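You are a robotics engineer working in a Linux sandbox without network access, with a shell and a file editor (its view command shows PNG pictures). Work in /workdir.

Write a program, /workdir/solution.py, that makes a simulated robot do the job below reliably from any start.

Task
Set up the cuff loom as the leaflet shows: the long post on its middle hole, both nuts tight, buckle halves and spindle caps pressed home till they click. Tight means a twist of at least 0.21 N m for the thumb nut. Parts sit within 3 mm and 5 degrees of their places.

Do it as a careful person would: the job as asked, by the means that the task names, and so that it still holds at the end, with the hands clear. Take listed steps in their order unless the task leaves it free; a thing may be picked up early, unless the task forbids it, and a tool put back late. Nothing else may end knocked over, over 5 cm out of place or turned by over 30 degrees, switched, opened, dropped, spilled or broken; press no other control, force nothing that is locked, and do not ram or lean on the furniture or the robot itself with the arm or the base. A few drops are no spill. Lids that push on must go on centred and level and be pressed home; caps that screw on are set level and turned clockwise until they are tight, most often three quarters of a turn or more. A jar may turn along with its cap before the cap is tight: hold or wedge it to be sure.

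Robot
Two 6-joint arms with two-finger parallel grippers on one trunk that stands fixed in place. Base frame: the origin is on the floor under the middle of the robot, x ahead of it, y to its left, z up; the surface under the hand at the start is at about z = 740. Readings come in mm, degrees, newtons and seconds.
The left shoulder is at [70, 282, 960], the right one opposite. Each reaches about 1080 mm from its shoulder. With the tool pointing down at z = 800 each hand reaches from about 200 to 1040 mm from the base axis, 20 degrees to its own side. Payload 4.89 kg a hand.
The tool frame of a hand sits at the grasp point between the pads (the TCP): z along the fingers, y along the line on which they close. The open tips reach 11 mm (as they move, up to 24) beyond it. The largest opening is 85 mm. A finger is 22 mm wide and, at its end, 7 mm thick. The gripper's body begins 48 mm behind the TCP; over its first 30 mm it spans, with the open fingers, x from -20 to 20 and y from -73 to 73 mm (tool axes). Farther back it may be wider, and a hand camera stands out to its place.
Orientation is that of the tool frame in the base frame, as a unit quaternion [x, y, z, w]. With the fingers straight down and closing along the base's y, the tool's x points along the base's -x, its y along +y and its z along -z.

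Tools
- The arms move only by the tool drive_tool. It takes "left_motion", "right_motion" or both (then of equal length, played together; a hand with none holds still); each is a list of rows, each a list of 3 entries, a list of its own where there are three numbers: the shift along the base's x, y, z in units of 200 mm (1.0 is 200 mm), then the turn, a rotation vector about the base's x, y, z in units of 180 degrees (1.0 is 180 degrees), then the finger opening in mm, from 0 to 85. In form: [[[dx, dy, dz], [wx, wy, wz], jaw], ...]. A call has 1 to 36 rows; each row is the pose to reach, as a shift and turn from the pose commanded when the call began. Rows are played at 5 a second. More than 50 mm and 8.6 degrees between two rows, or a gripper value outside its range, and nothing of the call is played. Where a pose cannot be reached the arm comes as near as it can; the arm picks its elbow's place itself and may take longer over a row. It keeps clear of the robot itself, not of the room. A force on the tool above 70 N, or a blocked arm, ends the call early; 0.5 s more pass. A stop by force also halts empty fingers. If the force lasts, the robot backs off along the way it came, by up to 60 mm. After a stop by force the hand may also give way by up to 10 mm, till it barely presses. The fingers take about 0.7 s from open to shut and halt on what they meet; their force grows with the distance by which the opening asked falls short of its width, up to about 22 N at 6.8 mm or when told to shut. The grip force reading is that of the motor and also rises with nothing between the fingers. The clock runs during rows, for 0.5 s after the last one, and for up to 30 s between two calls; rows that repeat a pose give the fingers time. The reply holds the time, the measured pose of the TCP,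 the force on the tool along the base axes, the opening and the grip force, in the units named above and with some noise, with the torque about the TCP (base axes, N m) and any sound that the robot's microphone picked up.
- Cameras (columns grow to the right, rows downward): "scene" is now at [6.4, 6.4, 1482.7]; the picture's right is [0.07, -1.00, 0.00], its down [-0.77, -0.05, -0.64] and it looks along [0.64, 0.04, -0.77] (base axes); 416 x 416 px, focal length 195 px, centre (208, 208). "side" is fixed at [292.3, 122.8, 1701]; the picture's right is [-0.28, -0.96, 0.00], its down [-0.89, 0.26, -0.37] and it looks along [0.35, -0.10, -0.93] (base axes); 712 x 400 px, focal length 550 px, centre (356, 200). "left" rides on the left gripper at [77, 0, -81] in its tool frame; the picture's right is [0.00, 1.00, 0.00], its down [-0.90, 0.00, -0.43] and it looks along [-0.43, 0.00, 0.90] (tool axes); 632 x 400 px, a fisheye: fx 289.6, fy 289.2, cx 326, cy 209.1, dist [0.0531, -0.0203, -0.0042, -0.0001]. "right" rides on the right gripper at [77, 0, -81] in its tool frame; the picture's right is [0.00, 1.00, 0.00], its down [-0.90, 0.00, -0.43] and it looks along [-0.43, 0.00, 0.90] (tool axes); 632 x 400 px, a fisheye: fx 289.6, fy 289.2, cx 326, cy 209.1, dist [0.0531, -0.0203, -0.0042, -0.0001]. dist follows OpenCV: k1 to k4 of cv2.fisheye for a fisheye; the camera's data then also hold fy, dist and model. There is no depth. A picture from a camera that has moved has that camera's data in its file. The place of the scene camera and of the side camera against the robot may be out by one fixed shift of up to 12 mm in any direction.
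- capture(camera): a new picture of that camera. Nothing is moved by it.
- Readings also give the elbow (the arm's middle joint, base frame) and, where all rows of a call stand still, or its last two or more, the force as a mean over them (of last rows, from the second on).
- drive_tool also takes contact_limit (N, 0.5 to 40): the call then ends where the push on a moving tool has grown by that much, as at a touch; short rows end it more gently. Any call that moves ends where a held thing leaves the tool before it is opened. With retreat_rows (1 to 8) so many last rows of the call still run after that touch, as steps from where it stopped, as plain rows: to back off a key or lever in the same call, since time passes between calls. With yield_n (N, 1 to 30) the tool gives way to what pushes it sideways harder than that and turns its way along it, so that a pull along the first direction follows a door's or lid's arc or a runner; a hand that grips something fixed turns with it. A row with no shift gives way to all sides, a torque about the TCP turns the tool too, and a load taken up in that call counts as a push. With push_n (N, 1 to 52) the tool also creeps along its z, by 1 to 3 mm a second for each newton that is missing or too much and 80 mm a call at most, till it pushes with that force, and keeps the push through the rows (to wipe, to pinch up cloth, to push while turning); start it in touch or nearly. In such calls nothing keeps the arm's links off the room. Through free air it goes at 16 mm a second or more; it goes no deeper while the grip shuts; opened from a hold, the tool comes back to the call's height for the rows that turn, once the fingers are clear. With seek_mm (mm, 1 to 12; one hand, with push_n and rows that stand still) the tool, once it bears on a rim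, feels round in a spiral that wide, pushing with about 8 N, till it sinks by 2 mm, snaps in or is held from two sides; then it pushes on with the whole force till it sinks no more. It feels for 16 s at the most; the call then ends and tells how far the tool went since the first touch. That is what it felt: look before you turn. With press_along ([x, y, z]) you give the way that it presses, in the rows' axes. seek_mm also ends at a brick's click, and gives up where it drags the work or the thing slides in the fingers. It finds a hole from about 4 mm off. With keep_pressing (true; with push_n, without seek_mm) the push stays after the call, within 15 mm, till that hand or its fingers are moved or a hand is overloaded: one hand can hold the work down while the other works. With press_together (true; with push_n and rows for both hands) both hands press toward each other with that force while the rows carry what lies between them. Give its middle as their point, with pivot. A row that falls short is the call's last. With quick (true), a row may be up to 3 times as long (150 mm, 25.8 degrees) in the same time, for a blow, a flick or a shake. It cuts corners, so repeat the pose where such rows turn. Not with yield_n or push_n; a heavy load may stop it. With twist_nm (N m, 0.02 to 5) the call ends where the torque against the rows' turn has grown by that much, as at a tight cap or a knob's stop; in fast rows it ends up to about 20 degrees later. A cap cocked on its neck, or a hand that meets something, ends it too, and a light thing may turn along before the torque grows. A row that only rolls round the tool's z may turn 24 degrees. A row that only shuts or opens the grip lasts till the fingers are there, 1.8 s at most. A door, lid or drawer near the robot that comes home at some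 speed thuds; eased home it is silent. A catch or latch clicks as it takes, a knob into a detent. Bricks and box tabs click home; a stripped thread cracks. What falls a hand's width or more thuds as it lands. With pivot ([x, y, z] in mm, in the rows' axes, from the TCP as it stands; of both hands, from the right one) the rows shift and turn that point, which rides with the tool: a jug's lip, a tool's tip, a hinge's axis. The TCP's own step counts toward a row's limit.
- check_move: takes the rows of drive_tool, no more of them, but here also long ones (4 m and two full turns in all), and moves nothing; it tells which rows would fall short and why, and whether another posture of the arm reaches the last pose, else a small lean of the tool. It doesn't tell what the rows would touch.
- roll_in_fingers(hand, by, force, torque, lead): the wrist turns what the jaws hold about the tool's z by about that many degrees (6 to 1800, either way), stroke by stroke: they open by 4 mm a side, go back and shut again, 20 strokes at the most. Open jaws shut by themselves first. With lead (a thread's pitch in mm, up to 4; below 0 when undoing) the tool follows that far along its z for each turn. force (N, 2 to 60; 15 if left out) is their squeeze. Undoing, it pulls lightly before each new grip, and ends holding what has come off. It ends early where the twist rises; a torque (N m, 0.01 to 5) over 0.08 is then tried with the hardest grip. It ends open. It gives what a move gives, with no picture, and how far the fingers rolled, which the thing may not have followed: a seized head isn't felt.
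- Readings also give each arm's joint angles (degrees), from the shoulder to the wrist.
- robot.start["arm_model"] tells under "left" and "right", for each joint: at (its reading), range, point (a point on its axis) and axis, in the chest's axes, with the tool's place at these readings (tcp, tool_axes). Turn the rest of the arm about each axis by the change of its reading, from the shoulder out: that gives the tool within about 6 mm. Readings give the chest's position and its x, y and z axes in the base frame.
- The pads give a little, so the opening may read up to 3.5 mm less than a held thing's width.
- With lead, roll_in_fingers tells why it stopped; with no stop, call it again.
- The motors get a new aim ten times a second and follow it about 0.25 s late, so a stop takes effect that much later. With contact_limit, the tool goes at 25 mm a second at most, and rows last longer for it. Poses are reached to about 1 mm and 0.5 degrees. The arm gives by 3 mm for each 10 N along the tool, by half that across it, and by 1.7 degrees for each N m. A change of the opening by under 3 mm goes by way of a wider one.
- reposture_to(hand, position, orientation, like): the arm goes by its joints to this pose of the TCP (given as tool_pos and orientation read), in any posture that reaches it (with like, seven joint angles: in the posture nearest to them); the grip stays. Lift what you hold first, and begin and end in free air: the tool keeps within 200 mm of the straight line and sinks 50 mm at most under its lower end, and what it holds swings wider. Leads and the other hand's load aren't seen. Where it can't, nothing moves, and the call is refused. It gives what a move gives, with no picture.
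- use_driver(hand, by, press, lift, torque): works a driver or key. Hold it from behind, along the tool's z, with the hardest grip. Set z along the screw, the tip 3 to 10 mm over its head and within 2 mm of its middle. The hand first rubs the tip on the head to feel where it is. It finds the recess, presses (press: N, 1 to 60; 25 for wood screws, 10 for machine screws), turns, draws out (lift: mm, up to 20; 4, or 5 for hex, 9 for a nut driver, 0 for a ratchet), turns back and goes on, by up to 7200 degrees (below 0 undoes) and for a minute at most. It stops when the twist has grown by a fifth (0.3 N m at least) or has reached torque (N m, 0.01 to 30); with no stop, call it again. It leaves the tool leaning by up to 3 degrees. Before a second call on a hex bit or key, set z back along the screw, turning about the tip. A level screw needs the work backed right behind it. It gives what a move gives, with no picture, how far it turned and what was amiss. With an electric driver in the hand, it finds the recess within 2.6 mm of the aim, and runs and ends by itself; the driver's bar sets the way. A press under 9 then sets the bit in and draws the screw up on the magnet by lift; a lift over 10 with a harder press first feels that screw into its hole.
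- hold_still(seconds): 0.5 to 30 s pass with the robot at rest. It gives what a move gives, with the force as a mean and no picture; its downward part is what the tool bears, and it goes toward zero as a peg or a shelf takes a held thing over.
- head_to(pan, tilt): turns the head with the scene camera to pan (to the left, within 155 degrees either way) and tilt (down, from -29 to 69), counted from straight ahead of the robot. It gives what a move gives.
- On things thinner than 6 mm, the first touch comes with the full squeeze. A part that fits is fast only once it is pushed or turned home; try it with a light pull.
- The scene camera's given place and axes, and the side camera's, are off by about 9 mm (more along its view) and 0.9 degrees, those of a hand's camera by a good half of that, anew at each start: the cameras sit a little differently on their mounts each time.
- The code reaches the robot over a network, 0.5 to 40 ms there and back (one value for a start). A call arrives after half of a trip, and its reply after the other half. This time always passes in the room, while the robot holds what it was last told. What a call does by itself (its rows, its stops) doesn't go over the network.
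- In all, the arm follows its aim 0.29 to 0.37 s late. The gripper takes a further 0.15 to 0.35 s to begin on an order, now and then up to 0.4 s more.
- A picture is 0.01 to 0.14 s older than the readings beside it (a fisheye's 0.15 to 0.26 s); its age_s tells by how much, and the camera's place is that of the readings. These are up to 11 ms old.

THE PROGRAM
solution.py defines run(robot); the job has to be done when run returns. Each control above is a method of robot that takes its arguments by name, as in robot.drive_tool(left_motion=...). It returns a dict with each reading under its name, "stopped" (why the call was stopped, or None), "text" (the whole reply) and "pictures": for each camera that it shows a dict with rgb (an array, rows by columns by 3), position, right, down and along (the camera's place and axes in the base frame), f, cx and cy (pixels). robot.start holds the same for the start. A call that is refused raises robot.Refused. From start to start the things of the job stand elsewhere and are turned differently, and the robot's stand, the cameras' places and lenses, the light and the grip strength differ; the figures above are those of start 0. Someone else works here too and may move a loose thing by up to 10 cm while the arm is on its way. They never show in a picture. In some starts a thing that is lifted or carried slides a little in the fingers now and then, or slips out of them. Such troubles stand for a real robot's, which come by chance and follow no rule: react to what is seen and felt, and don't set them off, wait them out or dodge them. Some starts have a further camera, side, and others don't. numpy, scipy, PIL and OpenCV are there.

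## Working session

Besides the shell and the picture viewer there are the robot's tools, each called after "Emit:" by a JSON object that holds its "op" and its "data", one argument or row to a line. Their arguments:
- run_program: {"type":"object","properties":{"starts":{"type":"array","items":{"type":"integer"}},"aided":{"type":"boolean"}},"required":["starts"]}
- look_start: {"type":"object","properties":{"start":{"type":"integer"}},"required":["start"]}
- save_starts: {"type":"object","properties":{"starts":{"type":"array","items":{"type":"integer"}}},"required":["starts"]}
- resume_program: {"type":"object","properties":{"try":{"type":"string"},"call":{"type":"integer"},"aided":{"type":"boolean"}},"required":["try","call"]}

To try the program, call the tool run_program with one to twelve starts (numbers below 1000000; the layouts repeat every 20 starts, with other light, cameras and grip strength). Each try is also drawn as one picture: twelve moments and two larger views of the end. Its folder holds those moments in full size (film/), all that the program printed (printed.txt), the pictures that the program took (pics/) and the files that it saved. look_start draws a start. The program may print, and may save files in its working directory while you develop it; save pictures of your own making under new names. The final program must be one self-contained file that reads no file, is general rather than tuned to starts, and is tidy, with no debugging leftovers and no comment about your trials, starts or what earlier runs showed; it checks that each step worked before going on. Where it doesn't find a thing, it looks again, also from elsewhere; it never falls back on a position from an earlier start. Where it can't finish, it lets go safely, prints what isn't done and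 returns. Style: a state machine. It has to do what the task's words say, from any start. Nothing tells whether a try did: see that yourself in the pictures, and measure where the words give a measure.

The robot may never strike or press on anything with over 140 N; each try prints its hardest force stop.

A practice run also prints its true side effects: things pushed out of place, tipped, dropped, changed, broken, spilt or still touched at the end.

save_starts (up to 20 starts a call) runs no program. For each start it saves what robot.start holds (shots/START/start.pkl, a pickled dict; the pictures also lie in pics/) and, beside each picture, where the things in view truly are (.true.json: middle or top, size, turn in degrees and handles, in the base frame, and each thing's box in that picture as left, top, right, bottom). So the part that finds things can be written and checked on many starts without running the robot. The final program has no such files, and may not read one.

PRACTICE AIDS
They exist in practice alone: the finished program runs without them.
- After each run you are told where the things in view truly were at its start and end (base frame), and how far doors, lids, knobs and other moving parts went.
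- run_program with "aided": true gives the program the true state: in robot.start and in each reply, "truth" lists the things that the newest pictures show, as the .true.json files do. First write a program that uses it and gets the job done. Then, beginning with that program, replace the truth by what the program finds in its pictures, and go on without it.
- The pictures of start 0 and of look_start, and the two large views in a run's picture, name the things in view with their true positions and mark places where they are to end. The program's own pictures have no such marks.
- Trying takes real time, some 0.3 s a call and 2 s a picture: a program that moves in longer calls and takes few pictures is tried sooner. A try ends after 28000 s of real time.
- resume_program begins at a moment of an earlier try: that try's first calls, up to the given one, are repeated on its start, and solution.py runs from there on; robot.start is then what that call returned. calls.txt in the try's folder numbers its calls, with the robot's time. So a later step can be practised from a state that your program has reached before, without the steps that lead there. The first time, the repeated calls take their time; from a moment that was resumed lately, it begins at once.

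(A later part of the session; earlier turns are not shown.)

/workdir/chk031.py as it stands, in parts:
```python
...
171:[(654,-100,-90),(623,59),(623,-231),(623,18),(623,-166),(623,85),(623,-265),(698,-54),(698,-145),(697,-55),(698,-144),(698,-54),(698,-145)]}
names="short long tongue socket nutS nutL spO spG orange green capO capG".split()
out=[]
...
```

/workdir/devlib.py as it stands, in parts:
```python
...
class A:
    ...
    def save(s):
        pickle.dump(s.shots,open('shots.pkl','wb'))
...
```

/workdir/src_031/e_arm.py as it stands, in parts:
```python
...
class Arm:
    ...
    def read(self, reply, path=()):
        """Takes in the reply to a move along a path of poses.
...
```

Emit:
{"op": "run_program", "data": {
  "starts": [172,173,174,175,176,177,178,179]
}}

```text
start 172: the program ran to its end; ended at 762 s after 258 calls; force stops 0; side effects: none; picture: runs/032_start172/film.png
truly, at the start (base frame, mm): cuff loom bed middle [579.0, 61.0, 761.0], turned -85.0 degrees; short post middle [721.0, -130.0, 770.0], turned 81.0 degrees; long post middle [735.0, 174.0, 770.0], turned -81.0 degrees; bobbin spindle middle [798.0, 76.0, 781.0], turned 90.0 degrees; orange bobbin middle [817.0, 218.0, 762.0], turned 115.0 degrees; bobbin spindle middle [798.0, 24.0, 781.0], turned 90.0 degrees; green bobbin middle [704.0, -227.0, 762.0], turned -176.0 degrees; red buckle tongue middle [625.0, -263.0, 746.0], turned -20.0 degrees; red buckle socket middle [571.0, 371.0, 746.0], turned -166.0 degrees; thumb nut middle [740.0, 300.0, 747.0], turned -165.0 degrees; thumb nut middle [553.0, -228.0, 747.0], turned -129.0 degrees; spindle cap middle [651.0, 316.0, 749.0], turned -160.0 degrees; spindle cap middle [811.0, -86.0,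 749.0], turned -170.0 degrees; pin block middle [623.0, -360.0, 752.0], turned -78.0 degrees; purple sample bracelet middle [522.0, 527.0, 749.0], turned 132.0 degrees; white sample bracelet middle [644.0, 523.0, 749.0], turned -58.0 degrees
truly, at the end (base frame, mm): cuff loom bed middle [578.0, 61.0, 761.0], turned -85.0 degrees; short post middle [533.0, 215.0, 788.0], turned -84.0 degrees; long post middle [558.0, -73.0, 788.0], turned 96.0 degrees; bobbin spindle middle [617.0, 109.0, 782.0], turned 85.0 degrees; orange bobbin middle [617.0, 109.0, 784.0], turned 109.0 degrees; bobbin spindle middle [625.0, 20.0, 782.0], turned 85.0 degrees; green bobbin middle [626.0, 20.0, 784.0], turned -171.0 degrees; red buckle tongue middle [537.0, 174.0, 812.0], turned -174.0 degrees; red buckle socket middle [552.0, -9.0, 812.0], turned 12.0 degrees; thumb nut middle [531.0, 242.0, 773.0], turned 92.0 degrees; thumb nut middle [561.0, -107.0, 773.0], turned -65.0 degrees; spindle cap middle [617.0, 109.0, 818.0], turned -164.0 degrees; spindle cap middle [625.0, 20.0, 818.0], turned -165.0 degrees; pink tier middle [398.0, 530.0, 761.0], turned -103.0 degrees; purple sample bracelet middle [522.0, 527.0, 749.0], turned 132.0 degrees; yellow sample bracelet middle [406.0, 653.0, 749.0], turned -128.0 degrees
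short post: done
long post: done
nut of the short post: done
nut of the long post: done
buckle tongue: done
buckle socket: done
spindle of the orange bobbin: done
spindle of the green bobbin: done
orange bobbin: done
green bobbin: done
cap of the orange bobbin: done
cap of the green bobbin: done

start 173: the program ran to its end; ended at 1051 s after 352 calls; force stops 0; side effects: none; picture: runs/032_start173/film.png
truly, at the start (base frame, mm): cuff loom bed middle [554.0, -50.0, 761.0], turned -90.0 degrees; short post middle [619.0, -208.0, 770.0], turned 93.0 degrees; long post middle [644.0, 176.0, 770.0], turned -89.0 degrees; bobbin spindle middle [698.0, -24.0, 781.0], turned 90.0 degrees; orange bobbin middle [717.0, 55.0, 762.0], turned -35.0 degrees; bobbin spindle middle [698.0, -76.0, 781.0], turned 90.0 degrees; green bobbin middle [722.0, -138.0, 762.0], turned -36.0 degrees; red buckle tongue middle [496.0, -334.0, 746.0], turned -5.0 degrees; red buckle socket middle [480.0, 231.0, 746.0], turned -168.0 degrees; thumb nut middle [337.0, -6.0, 747.0], turned -122.0 degrees; thumb nut middle [739.0, -300.0, 747.0], turned -152.0 degrees; spindle cap middle [777.0, 157.0, 749.0], turned 74.0 degrees; spindle cap middle [670.0, -217.0, 749.0], turned 0.0 degrees; pin block middle [523.0, -460.0, 752.0], turned -78.0 degrees; guide plate middle [628.0, -450.0, 745.0], turned -98.0 degrees; white sample bracelet middle [544.0, 423.0, 749.0], turned -58.0 degrees
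truly, at the end (base frame, mm): cuff loom bed middle [554.0, -50.0, 761.0], turned -90.0 degrees; short post middle [523.0, 108.0, 788.0], turned -89.0 degrees; long post middle [523.0, -182.0, 788.0], turned 82.0 degrees; bobbin spindle middle [597.0, -95.0, 782.0], turned 94.0 degrees; orange bobbin middle [598.0, -4.0, 784.0], turned -34.0 degrees; bobbin spindle middle [598.0, -5.0, 782.0], turned 80.0 degrees; green bobbin middle [597.0, -94.0, 784.0], turned -36.0 degrees; red buckle tongue middle [522.0, 67.0, 812.0], turned -180.0 degrees; red buckle socket middle [523.0, -117.0, 812.0], turned -2.0 degrees; thumb nut middle [523.0, 135.0, 773.0], turned 137.0 degrees; thumb nut middle [523.0, -215.0, 773.0], turned -87.0 degrees; spindle cap middle [597.0, -95.0, 818.0], turned 95.0 degrees; spindle cap middle [598.0, -5.0, 818.0], turned 0.0 degrees; teal tier middle [443.0, 550.0, 761.0], turned -86.0 degrees; pin block middle [523.0, -460.0, 752.0], turned -78.0 degrees; purple sample bracelet middle [422.0, 427.0, 749.0], turned 132.0 degrees
short post: the part slipped out of the fingers
short post: done
long post: done
nut of the short post: done
nut of the long post: done
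buckle tongue: done
buckle socket: done
spindle of the orange bobbin: the part slipped out of the fingers
spindle of the orange bobbin: done
spindle of the green bobbin: done
orange bobbin: done
green bobbin: done
cap of the orange bobbin: done
cap of the green bobbin: done

start 174: the program ran to its end; ended at 1018 s after 338 calls; force stops 0; side effects: none; picture: runs/032_start174/film.png
truly, at the start (base frame, mm): cuff loom bed middle [553.0, 100.0, 761.0], turned -88.0 degrees; short post middle [678.0, -71.0, 770.0], turned 81.0 degrees; long post middle [684.0, 312.0, 770.0], turned -101.0 degrees; bobbin spindle middle [748.0, 126.0, 781.0], turned 90.0 degrees; orange bobbin middle [767.0, 440.0, 762.0], turned 168.0 degrees; bobbin spindle middle [748.0, 74.0, 781.0], turned 90.0 degrees; green bobbin middle [801.0, -106.0, 762.0], turned 176.0 degrees; red buckle tongue middle [495.0, -207.0, 746.0], turned 3.0 degrees; red buckle socket middle [512.0, 415.0, 746.0], turned 156.0 degrees; thumb nut middle [766.0, 308.0, 747.0], turned -40.0 degrees; thumb nut middle [665.0, -234.0, 747.0], turned 165.0 degrees; spindle cap middle [672.0, 160.0, 749.0], turned 145.0 degrees; spindle cap middle [691.0, -173.0, 749.0], turned 127.0 degrees; pin block middle [573.0, -310.0, 752.0], turned -78.0 degrees; white sample bracelet middle [594.0, 573.0, 749.0], turned -58.0 degrees; cuff loom leaflet middle [955.0, 99.0, 873.0], turned -90.0 degrees
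truly, at the end (base frame, mm): cuff loom bed middle [552.0, 100.0, 761.0], turned -88.0 degrees; short post middle [516.0, 256.0, 788.0], turned -86.0 degrees; long post middle [524.0, -34.0, 788.0], turned 86.0 degrees; bobbin spindle middle [594.0, 146.0, 782.0], turned 92.0 degrees; orange bobbin middle [594.0, 145.0, 784.0], turned 160.0 degrees; bobbin spindle middle [597.0, 56.0, 782.0], turned 91.0 degrees; green bobbin middle [597.0, 57.0, 784.0], turned 177.0 degrees; red buckle tongue middle [517.0, 216.0, 812.0], turned -1.0 degrees; red buckle socket middle [522.0, 31.0, 813.0], turned 69.0 degrees; thumb nut middle [515.0, 284.0, 773.0], turned 100.0 degrees; thumb nut middle [525.0, -66.0, 773.0], turned -88.0 degrees; spindle cap middle [594.0, 146.0, 818.0], turned 147.0 degrees; spindle cap middle [597.0, 56.0, 818.0], turned 128.0 degrees; frame pin middle [565.0, -592.0, 801.0], turned 90.0 degrees; purple sample bracelet middle [472.0, 577.0, 749.0], turned 132.0 degrees; pink tier middle [348.0, 580.0, 761.0], turned -103.0 degrees
short post: done
long post: done
nut of the short post: the part slipped out of the fingers
nut of the short post: the part slipped out of the fingers
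nut of the short post: done
nut of the long post: done
buckle tongue: done
buckle socket: done
spindle of the orange bobbin: done
spindle of the green bobbin: done
orange bobbin: done
green bobbin: done
cap of the orange bobbin: done
cap of the green bobbin: done

start 175: the program ran to its end; ended at 979 s after 340 calls; force stops 0; side effects: none; picture: runs/032_start175/film.png
truly, at the start (base frame, mm): cuff loom bed middle [482.0, 50.0, 761.0], turned -92.0 degrees; short post middle [617.0, -50.0, 770.0], turned 89.0 degrees; long post middle [680.0, 199.0, 770.0], turned -110.0 degrees; bobbin spindle middle [698.0, 76.0, 781.0], turned 90.0 degrees; orange bobbin middle [654.0, 316.0, 762.0], turned -8.0 degrees; bobbin spindle middle [698.0, 24.0, 781.0], turned 90.0 degrees; green bobbin middle [731.0, -152.0, 762.0], turned 123.0 degrees; red buckle tongue middle [545.0, -236.0, 746.0], turned -35.0 degrees; red buckle socket middle [561.0, 336.0, 746.0], turned 170.0 degrees; thumb nut middle [403.0, 417.0, 747.0], turned 28.0 degrees; thumb nut middle [416.0, -246.0, 747.0], turned -126.0 degrees; spindle cap middle [442.0, 308.0, 749.0], turned 55.0 degrees; spindle cap middle [684.0, -87.0, 749.0], turned -144.0 degrees; white sample bracelet middle [544.0, 523.0, 749.0], turned -58.0 degrees; guide plate middle [628.0, -350.0, 745.0], turned -98.0 degrees; pin block middle [523.0, -360.0, 752.0], turned -78.0 degrees
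truly, at the end (base frame, mm): cuff loom bed middle [481.0, 50.0, 761.0], turned -92.0 degrees; short post middle [454.0, 209.0, 788.0], turned -91.0 degrees; long post middle [446.0, -79.0, 788.0], turned 81.0 degrees; bobbin spindle middle [526.0, 94.0, 782.0], turned 89.0 degrees; orange bobbin middle [525.0, 93.0, 784.0], turned -10.0 degrees; bobbin spindle middle [523.0, 4.0, 782.0], turned 88.0 degrees; green bobbin middle [523.0, 4.0, 784.0], turned 130.0 degrees; red buckle tongue middle [453.0, 169.0, 812.0], turned -176.0 degrees; red buckle socket middle [448.0, -15.0, 812.0], turned -100.0 degrees; thumb nut middle [455.0, 236.0, 773.0], turned -88.0 degrees; thumb nut middle [444.0, -114.0, 773.0], turned -45.0 degrees; spindle cap middle [526.0, 94.0, 818.0], turned -59.0 degrees; spindle cap middle [523.0, 4.0, 818.0], turned -146.0 degrees; frame pin middle [515.0, -642.0, 801.0], turned 90.0 degrees; purple sample bracelet middle [422.0, 527.0, 749.0], turned 132.0 degrees; frame pin middle [550.0, -661.0, 801.0], turned 90.0 degrees
short post: done
long post: the part slipped out of the fingers
long post: done
nut of the short post: done
nut of the long post: done
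buckle tongue: done
buckle socket: done
spindle of the orange bobbin: done
spindle of the green bobbin: done
orange bobbin: done
green bobbin: done
cap of the orange bobbin: the part slipped out of the fingers
cap of the orange bobbin: done
cap of the green bobbin: done

start 176: the program ran to its end; ended at 814 s after 276 calls; force stops 0; side effects: none; picture: runs/032_start176/film.png
truly, at the start (base frame, mm): cuff loom bed middle [578.0, 90.0, 761.0], turned -74.0 degrees; short post middle [754.0, -48.0, 770.0], turned 92.0 degrees; long post middle [720.0, 285.0, 770.0], turned -95.0 degrees; bobbin spindle middle [798.0, 126.0, 781.0], turned 90.0 degrees; orange bobbin middle [801.0, 319.0, 762.0], turned 74.0 degrees; bobbin spindle middle [798.0, 74.0, 781.0], turned 90.0 degrees; green bobbin middle [838.0, -193.0, 762.0], turned 123.0 degrees; red buckle tongue middle [527.0, -184.0, 746.0], turned -26.0 degrees; red buckle socket middle [637.0, 386.0, 746.0], turned -172.0 degrees; thumb nut middle [836.0, 407.0, 747.0], turned 70.0 degrees; thumb nut middle [749.0, -204.0, 747.0], turned 16.0 degrees; spindle cap middle [745.0, 389.0, 749.0], turned -121.0 degrees; spindle cap middle [775.0, 212.0, 749.0], turned -13.0 degrees; pin block middle [623.0, -310.0, 752.0], turned -78.0 degrees; white sample bracelet middle [644.0, 573.0, 749.0], turned -58.0 degrees; guide plate middle [728.0, -300.0, 745.0], turned -98.0 degrees
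truly, at the end (base frame, mm): cuff loom bed middle [578.0, 90.0, 761.0], turned -73.0 degrees; short post middle [503.0, 233.0, 788.0], turned -70.0 degrees; long post middle [585.0, -45.0, 788.0], turned 102.0 degrees; bobbin spindle middle [607.0, 145.0, 782.0], turned 86.0 degrees; orange bobbin middle [606.0, 145.0, 784.0], turned 69.0 degrees; bobbin spindle middle [632.0, 59.0, 782.0], turned 87.0 degrees; green bobbin middle [632.0, 60.0, 784.0], turned 119.0 degrees; red buckle tongue middle [515.0, 194.0, 812.0], turned -157.0 degrees; red buckle socket middle [567.0, 17.0, 812.0], turned -82.0 degrees; thumb nut middle [495.0, 258.0, 773.0], turned -51.0 degrees; thumb nut middle [595.0, -77.0, 773.0], turned -74.0 degrees; spindle cap middle [607.0, 145.0, 818.0], turned -124.0 degrees; spindle cap middle [632.0, 59.0, 818.0], turned -16.0 degrees; pink tier middle [398.0, 580.0, 761.0], turned -103.0 degrees; purple sample bracelet middle [522.0, 577.0, 749.0], turned 132.0 degrees; frame pin middle [615.0, -592.0, 801.0], turned 90.0 degrees
short post: done
long post: done
nut of the short post: done
nut of the long post: done
buckle tongue: done
buckle socket: done
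spindle of the orange bobbin: done
spindle of the green bobbin: done
orange bobbin: the fingers met something on their way to the part
orange bobbin: done
green bobbin: done
cap of the orange bobbin: done
cap of the green bobbin: done

start 177: the program ran to its end; ended at 887 s after 289 calls; force stops 0; side effects: none; picture: runs/032_start177/film.png
truly, at the start (base frame, mm): cuff loom bed middle [532.0, -13.0, 761.0], turned 179.0 degrees; short post middle [612.0, -190.0, 770.0], turned 117.0 degrees; long post middle [735.0, 222.0, 770.0], turned -82.0 degrees; bobbin spindle middle [798.0, 26.0, 781.0], turned 90.0 degrees; orange bobbin middle [808.0, 242.0, 762.0], turned -85.0 degrees; bobbin spindle middle [798.0, -26.0, 781.0], turned 90.0 degrees; green bobbin middle [721.0, -240.0, 762.0], turned -50.0 degrees; red buckle tongue middle [500.0, -286.0, 746.0], turned -45.0 degrees; red buckle socket middle [574.0, 305.0, 746.0], turned -155.0 degrees; thumb nut middle [543.0, 378.0, 747.0], turned 170.0 degrees; thumb nut middle [750.0, -137.0, 747.0], turned -155.0 degrees; spindle cap middle [647.0, 124.0, 749.0], turned 103.0 degrees; spindle cap middle [801.0, -321.0, 749.0], turned 8.0 degrees; white sample bracelet middle [644.0, 473.0, 749.0], turned -58.0 degrees; purple sample bracelet middle [522.0, 477.0, 749.0], turned 132.0 degrees; pin block middle [623.0, -410.0, 752.0], turned -78.0 degrees
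truly, at the end (base frame, mm): cuff loom bed middle [532.0, -14.0, 761.0], turned 179.0 degrees; short post middle [690.0, 15.0, 788.0], turned -178.0 degrees; long post middle [400.0, 20.0, 788.0], turned 2.0 degrees; bobbin spindle middle [486.0, -56.0, 782.0], turned 90.0 degrees; orange bobbin middle [576.0, -59.0, 784.0], turned -81.0 degrees; bobbin spindle middle [576.0, -58.0, 782.0], turned 87.0 degrees; green bobbin middle [486.0, -56.0, 784.0], turned -11.0 degrees; red buckle tongue middle [649.0, 15.0, 812.0], turned 95.0 degrees; red buckle socket middle [465.0, 19.0, 812.0], turned 114.0 degrees; thumb nut middle [717.0, 15.0, 773.0], turned 146.0 degrees; thumb nut middle [367.0, 20.0, 773.0], turned 178.0 degrees; spindle cap middle [576.0, -58.0, 818.0], turned 104.0 degrees; spindle cap middle [486.0, -56.0, 818.0], turned 11.0 degrees; pink tier middle [398.0, 480.0, 761.0], turned -103.0 degrees; yellow sample bracelet middle [406.0, 603.0, 749.0], turned -128.0 degrees; purple sample bracelet middle [522.0, 477.0, 749.0], turned 132.0 degrees
short post: done
long post: done
nut of the short post: done
nut of the long post: done
buckle tongue: done
buckle socket: done
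spindle of the orange bobbin: done
spindle of the green bobbin: done
orange bobbin: the fingers met something on their way to the part
orange bobbin: done
green bobbin: done
cap of the orange bobbin: done
cap of the green bobbin: done

start 178: the program ran to its end; ended at 1013 s after 337 calls; force stops 0; side effects: none; picture: runs/032_start178/film.png
truly, at the start (base frame, mm): cuff loom bed middle [654.0, -50.0, 761.0], turned -90.0 degrees; short post middle [748.0, -188.0, 770.0], turned 89.0 degrees; long post middle [764.0, 110.0, 770.0], turned -72.0 degrees; bobbin spindle middle [798.0, -24.0, 781.0], turned 90.0 degrees; orange bobbin middle [705.0, 270.0, 762.0], turned 89.0 degrees; bobbin spindle middle [798.0, -76.0, 781.0], turned 90.0 degrees; green bobbin middle [823.0, -154.0, 762.0], turned -22.0 degrees; red buckle tongue middle [693.0, -315.0, 746.0], turned 5.0 degrees; red buckle socket middle [506.0, 238.0, 746.0], turned -156.0 degrees; thumb nut middle [844.0, 205.0, 747.0], turned -9.0 degrees; thumb nut middle [734.0, -374.0, 747.0], turned 87.0 degrees; spindle cap middle [468.0, 4.0, 749.0], turned 11.0 degrees; spindle cap middle [816.0, -278.0, 749.0], turned 5.0 degrees; guide plate middle [728.0, -450.0, 745.0], turned -98.0 degrees; pin block middle [623.0, -460.0, 752.0], turned -78.0 degrees; purple sample bracelet middle [521.0, 427.0, 749.0], turned 132.0 degrees
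truly, at the end (base frame, mm): cuff loom bed middle [653.0, -50.0, 761.0], turned -90.0 degrees; short post middle [622.0, 108.0, 788.0], turned -88.0 degrees; long post middle [623.0, -181.0, 788.0], turned 84.0 degrees; bobbin spindle middle [697.0, -94.0, 782.0], turned 90.0 degrees; orange bobbin middle [697.0, -5.0, 784.0], turned 89.0 degrees; bobbin spindle middle [697.0, -4.0, 782.0], turned 90.0 degrees; green bobbin middle [697.0, -94.0, 784.0], turned -22.0 degrees; red buckle tongue middle [622.0, 67.0, 812.0], turned -177.0 degrees; red buckle socket middle [622.0, -116.0, 813.0], turned 106.0 degrees; thumb nut middle [622.0, 135.0, 773.0], turned -127.0 degrees; thumb nut middle [623.0, -215.0, 773.0], turned 151.0 degrees; spindle cap middle [697.0, -4.0, 818.0], turned 15.0 degrees; spindle cap middle [697.0, -94.0, 818.0], turned 6.0 degrees; yellow sample bracelet middle [406.0, 553.0, 749.0], turned -128.0 degrees; teal tier middle [543.0, 550.0, 761.0], turned -86.0 degrees; pink tier middle [398.0, 430.0, 761.0], turned -102.0 degrees
short post: the part slipped out of the fingers
short post: done
long post: the part slipped out of the fingers
long post: done
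nut of the short post: done
nut of the long post: done
buckle tongue: done
buckle socket: done
spindle of the orange bobbin: done
spindle of the green bobbin: done
orange bobbin: done
green bobbin: done
cap of the orange bobbin: done
cap of the green bobbin: done

start 179: the program ran to its end; ended at 771 s after 258 calls; force stops 0; side effects: none; picture: runs/032_start179/film.png
truly, at the start (base frame, mm): cuff loom bed middle [554.0, -50.0, 761.0], turned -90.0 degrees; short post middle [675.0, -162.0, 770.0], turned 103.0 degrees; long post middle [669.0, 82.0, 770.0], turned -74.0 degrees; bobbin spindle middle [698.0, -24.0, 781.0], turned 90.0 degrees; orange bobbin middle [703.0, -259.0, 762.0], turned -129.0 degrees; bobbin spindle middle [698.0, -76.0, 781.0], turned 90.0 degrees; green bobbin middle [419.0, -64.0, 762.0], turned 22.0 degrees; red buckle tongue middle [528.0, -331.0, 746.0], turned -37.0 degrees; red buckle socket middle [469.0, 270.0, 746.0], turned 171.0 degrees; thumb nut middle [743.0, 300.0, 747.0], turned 53.0 degrees; thumb nut middle [358.0, -143.0, 747.0], turned -175.0 degrees; spindle cap middle [735.0, -174.0, 749.0], turned 25.0 degrees; spindle cap middle [395.0, -285.0, 749.0], turned 68.0 degrees; white sample bracelet middle [544.0, 423.0, 749.0], turned -58.0 degrees; pin block middle [523.0, -460.0, 752.0], turned -78.0 degrees; guide plate middle [628.0, -450.0, 745.0], turned -98.0 degrees
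truly, at the end (base frame, mm): cuff loom bed middle [554.0, -50.0, 761.0], turned -90.0 degrees; short post middle [522.0, 108.0, 788.0], turned -91.0 degrees; long post middle [523.0, -182.0, 788.0], turned 86.0 degrees; bobbin spindle middle [597.0, -95.0, 782.0], turned 90.0 degrees; orange bobbin middle [597.0, -5.0, 784.0], turned -118.0 degrees; bobbin spindle middle [598.0, -5.0, 782.0], turned 91.0 degrees; green bobbin middle [598.0, -95.0, 784.0], turned 23.0 degrees; red buckle tongue middle [522.0, 67.0, 812.0], turned -1.0 degrees; red buckle socket middle [522.0, -117.0, 813.0], turned 68.0 degrees; thumb nut middle [522.0, 135.0, 773.0], turned -61.0 degrees; thumb nut middle [523.0, -215.0, 773.0], turned -110.0 degrees; spindle cap middle [597.0, -95.0, 818.0], turned 26.0 degrees; spindle cap middle [598.0, -5.0, 818.0], turned 68.0 degrees; teal tier middle [443.0, 550.0, 761.0], turned -86.0 degrees; purple sample bracelet middle [422.0, 427.0, 749.0], turned 132.0 degrees; pin block middle [523.0, -460.0, 752.0], turned -78.0 degrees
short post: done
long post: done
nut of the short post: done
nut of the long post: done
buckle tongue: done
buckle socket: done
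spindle of the orange bobbin: done
spindle of the green bobbin: done
orange bobbin: done
green bobbin: done
cap of the orange bobbin: done
cap of the green bobbin: done
```

```bash
cd /workdir && python3 - <<'E'
s=open('chk031.py').read()
more='''D.update({172:[0,(533,215),(558,-73),(537,174),(552,-9),(531,242),(561,-107),(617,109),(625,20),(617,109),(626,20),(617,109),(625,20)],
173:[0,(523,108),(523,-182),(522,67),(523,-117),(523,135),(523,-215),(598,-5),(597,-95),(598,-4),(597,-94),(598,-5),(597,-95)],
174:[0,(516,256),(524,-34),(517,216),(522,31),(515,284),(525,-66),(594,146),(597,56),(594,145),(597,57),(594,146),(597,56)],
175:[0,(454,209),(446,-79),(453,169),(448,-15),(455,236),(444,-114),(526,94),(523,4),(525,93),(523,4),(526,94),(523,4)],
176:[0,(503,233),(585,-45),(515,194),(567,17),(495,258),(595,-77),(607,145),(632,59),(606,145),(632,60),(607,145),(632,59)],
177:[0,(690,15),(400,20),(649,15),(465,19),(717,15),(367,20),(576,-58),(486,-56),(576,-59),(486,-56),(576,-58),(486,-56)],
178:[0,(622,108),(623,-181),(622,67),(622,-116),(622,135),(623,-215),(697,-4),(697,-94),(697,-5),(697,-94),(697,-4),(697,-94)],
179:[0,(522,108),(523,-182),(522,67),(522,-117),(522,135),(523,-215),(598,-5),(597,-95),(597,-5),(598,-95),(598,-5),(597,-95)]})
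'''
exec(s.replace('names="short',more+'names="short'))
E
grep -h roll_in runs/031_start160/calls.txt | cut -c1-250; for d in runs/031_start* runs/032_start*; do echo -n "$d: "; grep -c roll_in $d/calls.txt; done | tr '\n' ' '; echo; cat runs/03[12]_start*/printed.txt | grep -v ": done" | sed 's/^[^:]*: //' | sort | uniq -c; grep -l slipped runs/03[12]_start*/printed.txt | wc -l; ls runs/032_start176/pics | grep png | tr '\n' ' '; echo; ls runs/032_start177/pics | grep png | tr '\n' ' '
```

```text
160 post yaw from positions: short 0.8 long 0.6
161 post yaw from positions: short 0.1 long -0.1
162 post yaw from positions: short 0.3 long 0.2
163 post yaw from positions: short 0.7 long 0.2
164 post yaw from positions: short 0.2 long 0.1
165 post yaw from positions: short 0.7 long -0.4
166 post yaw from positions: short -0.8 long 0.0
167 post yaw from positions: short 0.7 long -0.2
168 post yaw from positions: short -0.2 long -0.4
169 post yaw from positions: short 0.0 long 0.6
170 post yaw from positions: short 0.6 long 0.6
171 post yaw from positions: short 0.0 long 0.0
172 post yaw from positions: short 0.1 long -0.3
173 post yaw from positions: short -0.8 long 0.0
174 post yaw from positions: short 0.0 long -0.1
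175 post yaw from positions: short 0.1 long 0.5
176 post yaw from positions: short 0.7 long 0.0
177 post yaw from positions: short 0.8 long -0.2
178 post yaw from positions: short -0.2 long -0.4
179 post yaw from positions: short -0.2 long -0.4
short [-157.7    0. ] max dev 1.3
long [1.317e+02 1.000e-01] max dev 1.9
tongue [-1.17e+02  1.00e-01] max dev 1.3
socket [67.  0.] max dev 1.4
nutS [-185.    0.] max dev 0.5
nutL [165.   0.] max dev 0.5
spO [-45.  75.] max dev 1.0
spG [45. 75.] max dev 1.0
orange [-44.8  74.6] max dev 1.4
green [44.4 75. ] max dev 1.2
capO [-45.  75.] max dev 1.0
capG [45. 75.] max dev 1.0
87 307.6 s roll_in_fingers
125 469.4 s roll_in_fingers
runs/031_start160: 2 runs/031_start161: 2 runs/031_start162: 3 runs/031_start163: 2 runs/031_start164: 2 runs/031_start165: 2 runs/031_start166: 2 runs/031_start167: 2 runs/031_start168: 4 runs/031_start169: 2 runs/031_start170: 2 runs/031_start171: 4 runs/032_start172: 2 runs/032_start173: 2 runs/032_start174: 2 runs/032_start175: 2 runs/032_start176: 2 runs/032_start177: 3 runs/032_start178: 2 runs/032_start179: 2 
      3 the close pictures don't show the parts where the overview did
      2 the fingers closed to 0 mm, not on the part
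      2 the fingers met something on their way to the part
     13 the part slipped out of the fingers
7
000_left.png 000_right.png 000_scene.png 000_side.png 004_left.png 007_left.png 011_right.png 013_right.png 016_right.png 018_right.png 021_right.png 025_left.png 027_left.png 030_left.png 033_left.png 041_left.png 050_left.png 053_left.png 061_left.png 072_left.png 074_left.png 082_left.png 122_left.png 125_right.png 132_right.png 169_right.png 171_right.png 178_right.png 185_right.png 188_left.png 195_left.png 203_left.png 206_left.png 212_left.png 222_left.png 224_left.png 230_left.png 237_left.png 240_left.png 247_left.png 249_left.png 251_left.png 253_left.png 260_left.png 267_left.png 270_right.png 277_right.png 284_right.png 288_left.png 294_left.png 302_left.png 304_left.png 311_left.png 319_left.png 
000_left.png 000_right.png 000_scene.png 000_side.png 004_left.png 006_left.png 011_right.png 013_right.png 016_right.png 018_right.png 021_right.png 026_left.png 028_left.png 031_left.png 036_right.png 045_right.png 060_right.png 066_left.png 074_left.png 082_left.png 084_left.png 092_left.png 136_left.png 140_right.png 146_right.png 182_right.png 185_right.png 191_right.png 199_right.png 202_left.png 209_left.png 218_left.png 221_right.png 228_right.png 235_right.png 239_left.png 245_left.png 252_left.png 254_left.png 262_left.png 264_left.png 266_left.png 268_left.png 275_left.png 282_left.png 285_right.png 292_right.png 299_right.png 302_left.png 309_left.png 317_left.png 320_right.png 326_right.png 334_right.png 
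```

```bash
cd /workdir && python3 - <<'E'
from PIL import Image
fs=[('176',n) for n in ('240','247','249','253')]+[('177',n) for n in ('254','262','264','268')]
W,H=632,400
m=Image.new('RGB',(W*2,H*4))
for i,(s,n) in enumerate(fs):
    m.paste(Image.open(f'runs/032_start{s}/pics/{n}_left.png'),((i//4)*W,(i%4)*H))
m.save('tmp/met.png')
E
sed -n 196,212p runs/032_start176/calls.txt
```

```text
196 630.1 s drive_tool
197 632.5 s drive_tool
198 632.5 s capture
199 637.6 s drive_tool
200 637.6 s capture
201 639.5 s drive_tool
202 644.0 s drive_tool
203 645.0 s hold_still
204 646.3 s drive_tool
205 648.2 s drive_tool
206 651.7 s drive_tool
207 651.8 s capture
208 655.3 s drive_tool
209 655.3 s capture
210 658.8 s drive_tool
211 658.9 s capture
212 663.3 s drive_tool
```

View /workdir/runs/032_start177/film.png

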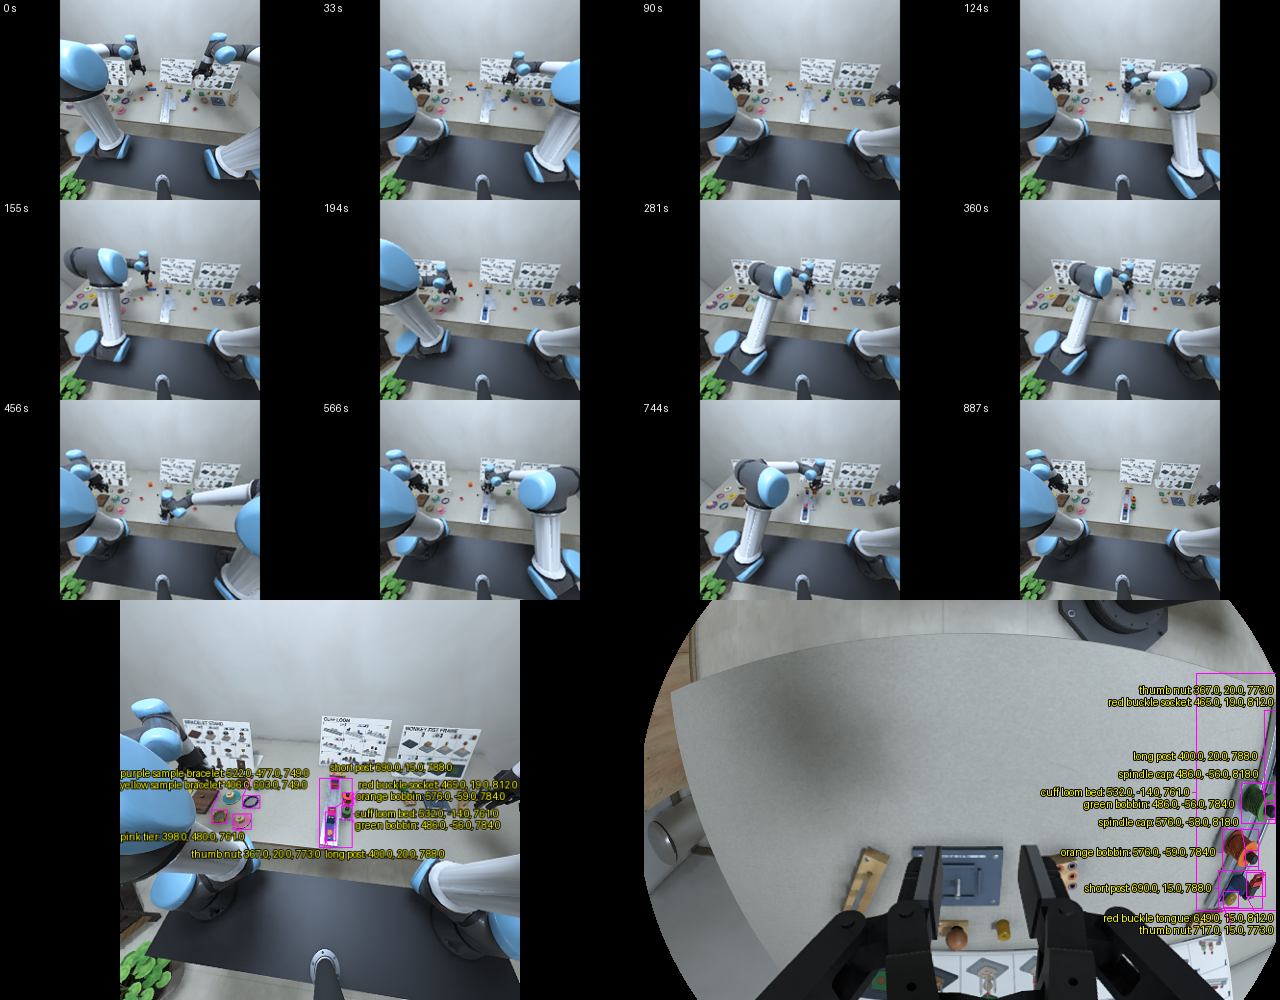

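View /workdir/tmp/met.png

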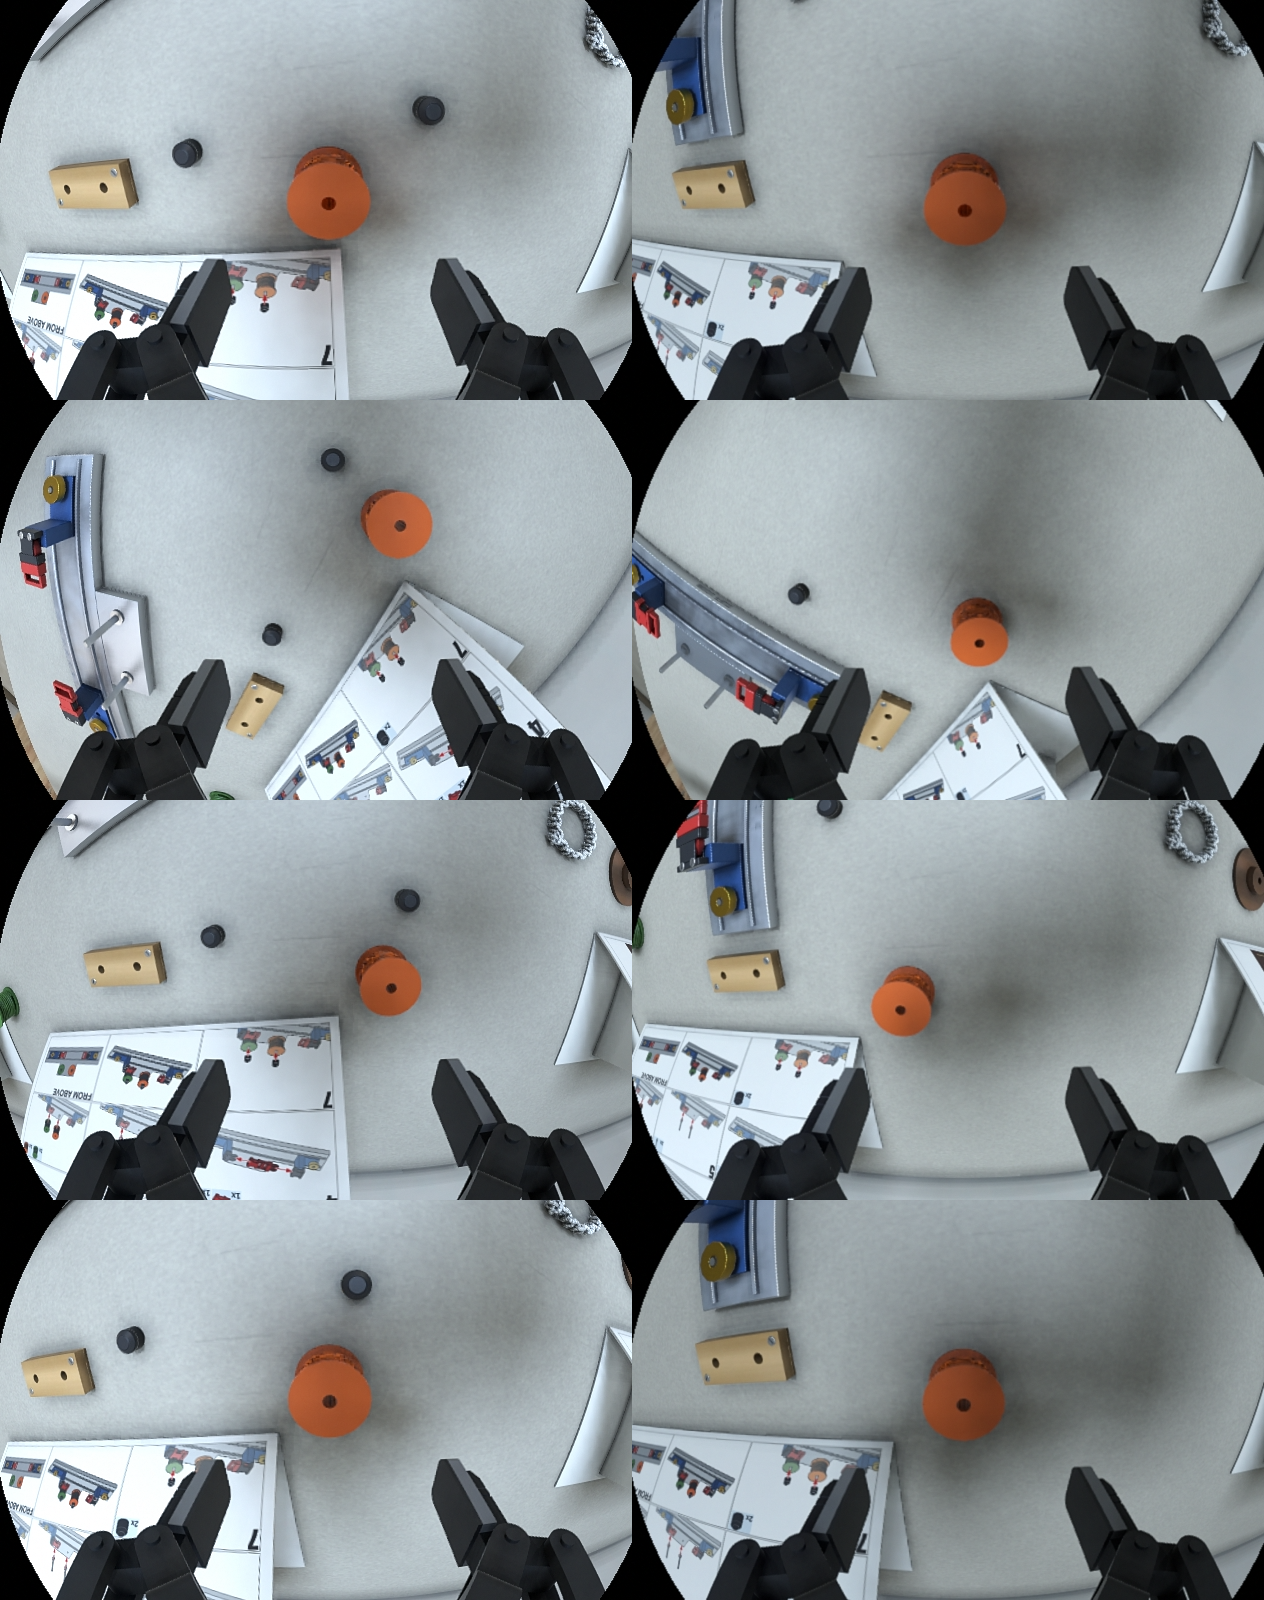

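```bash
cd /workdir && cmp solution.py runs/032_start179/solution.py && cmp solution.py runs/031_start160/solution.py && echo "solution.py is the tried version"
```

```text
solution.py is the tried version
```

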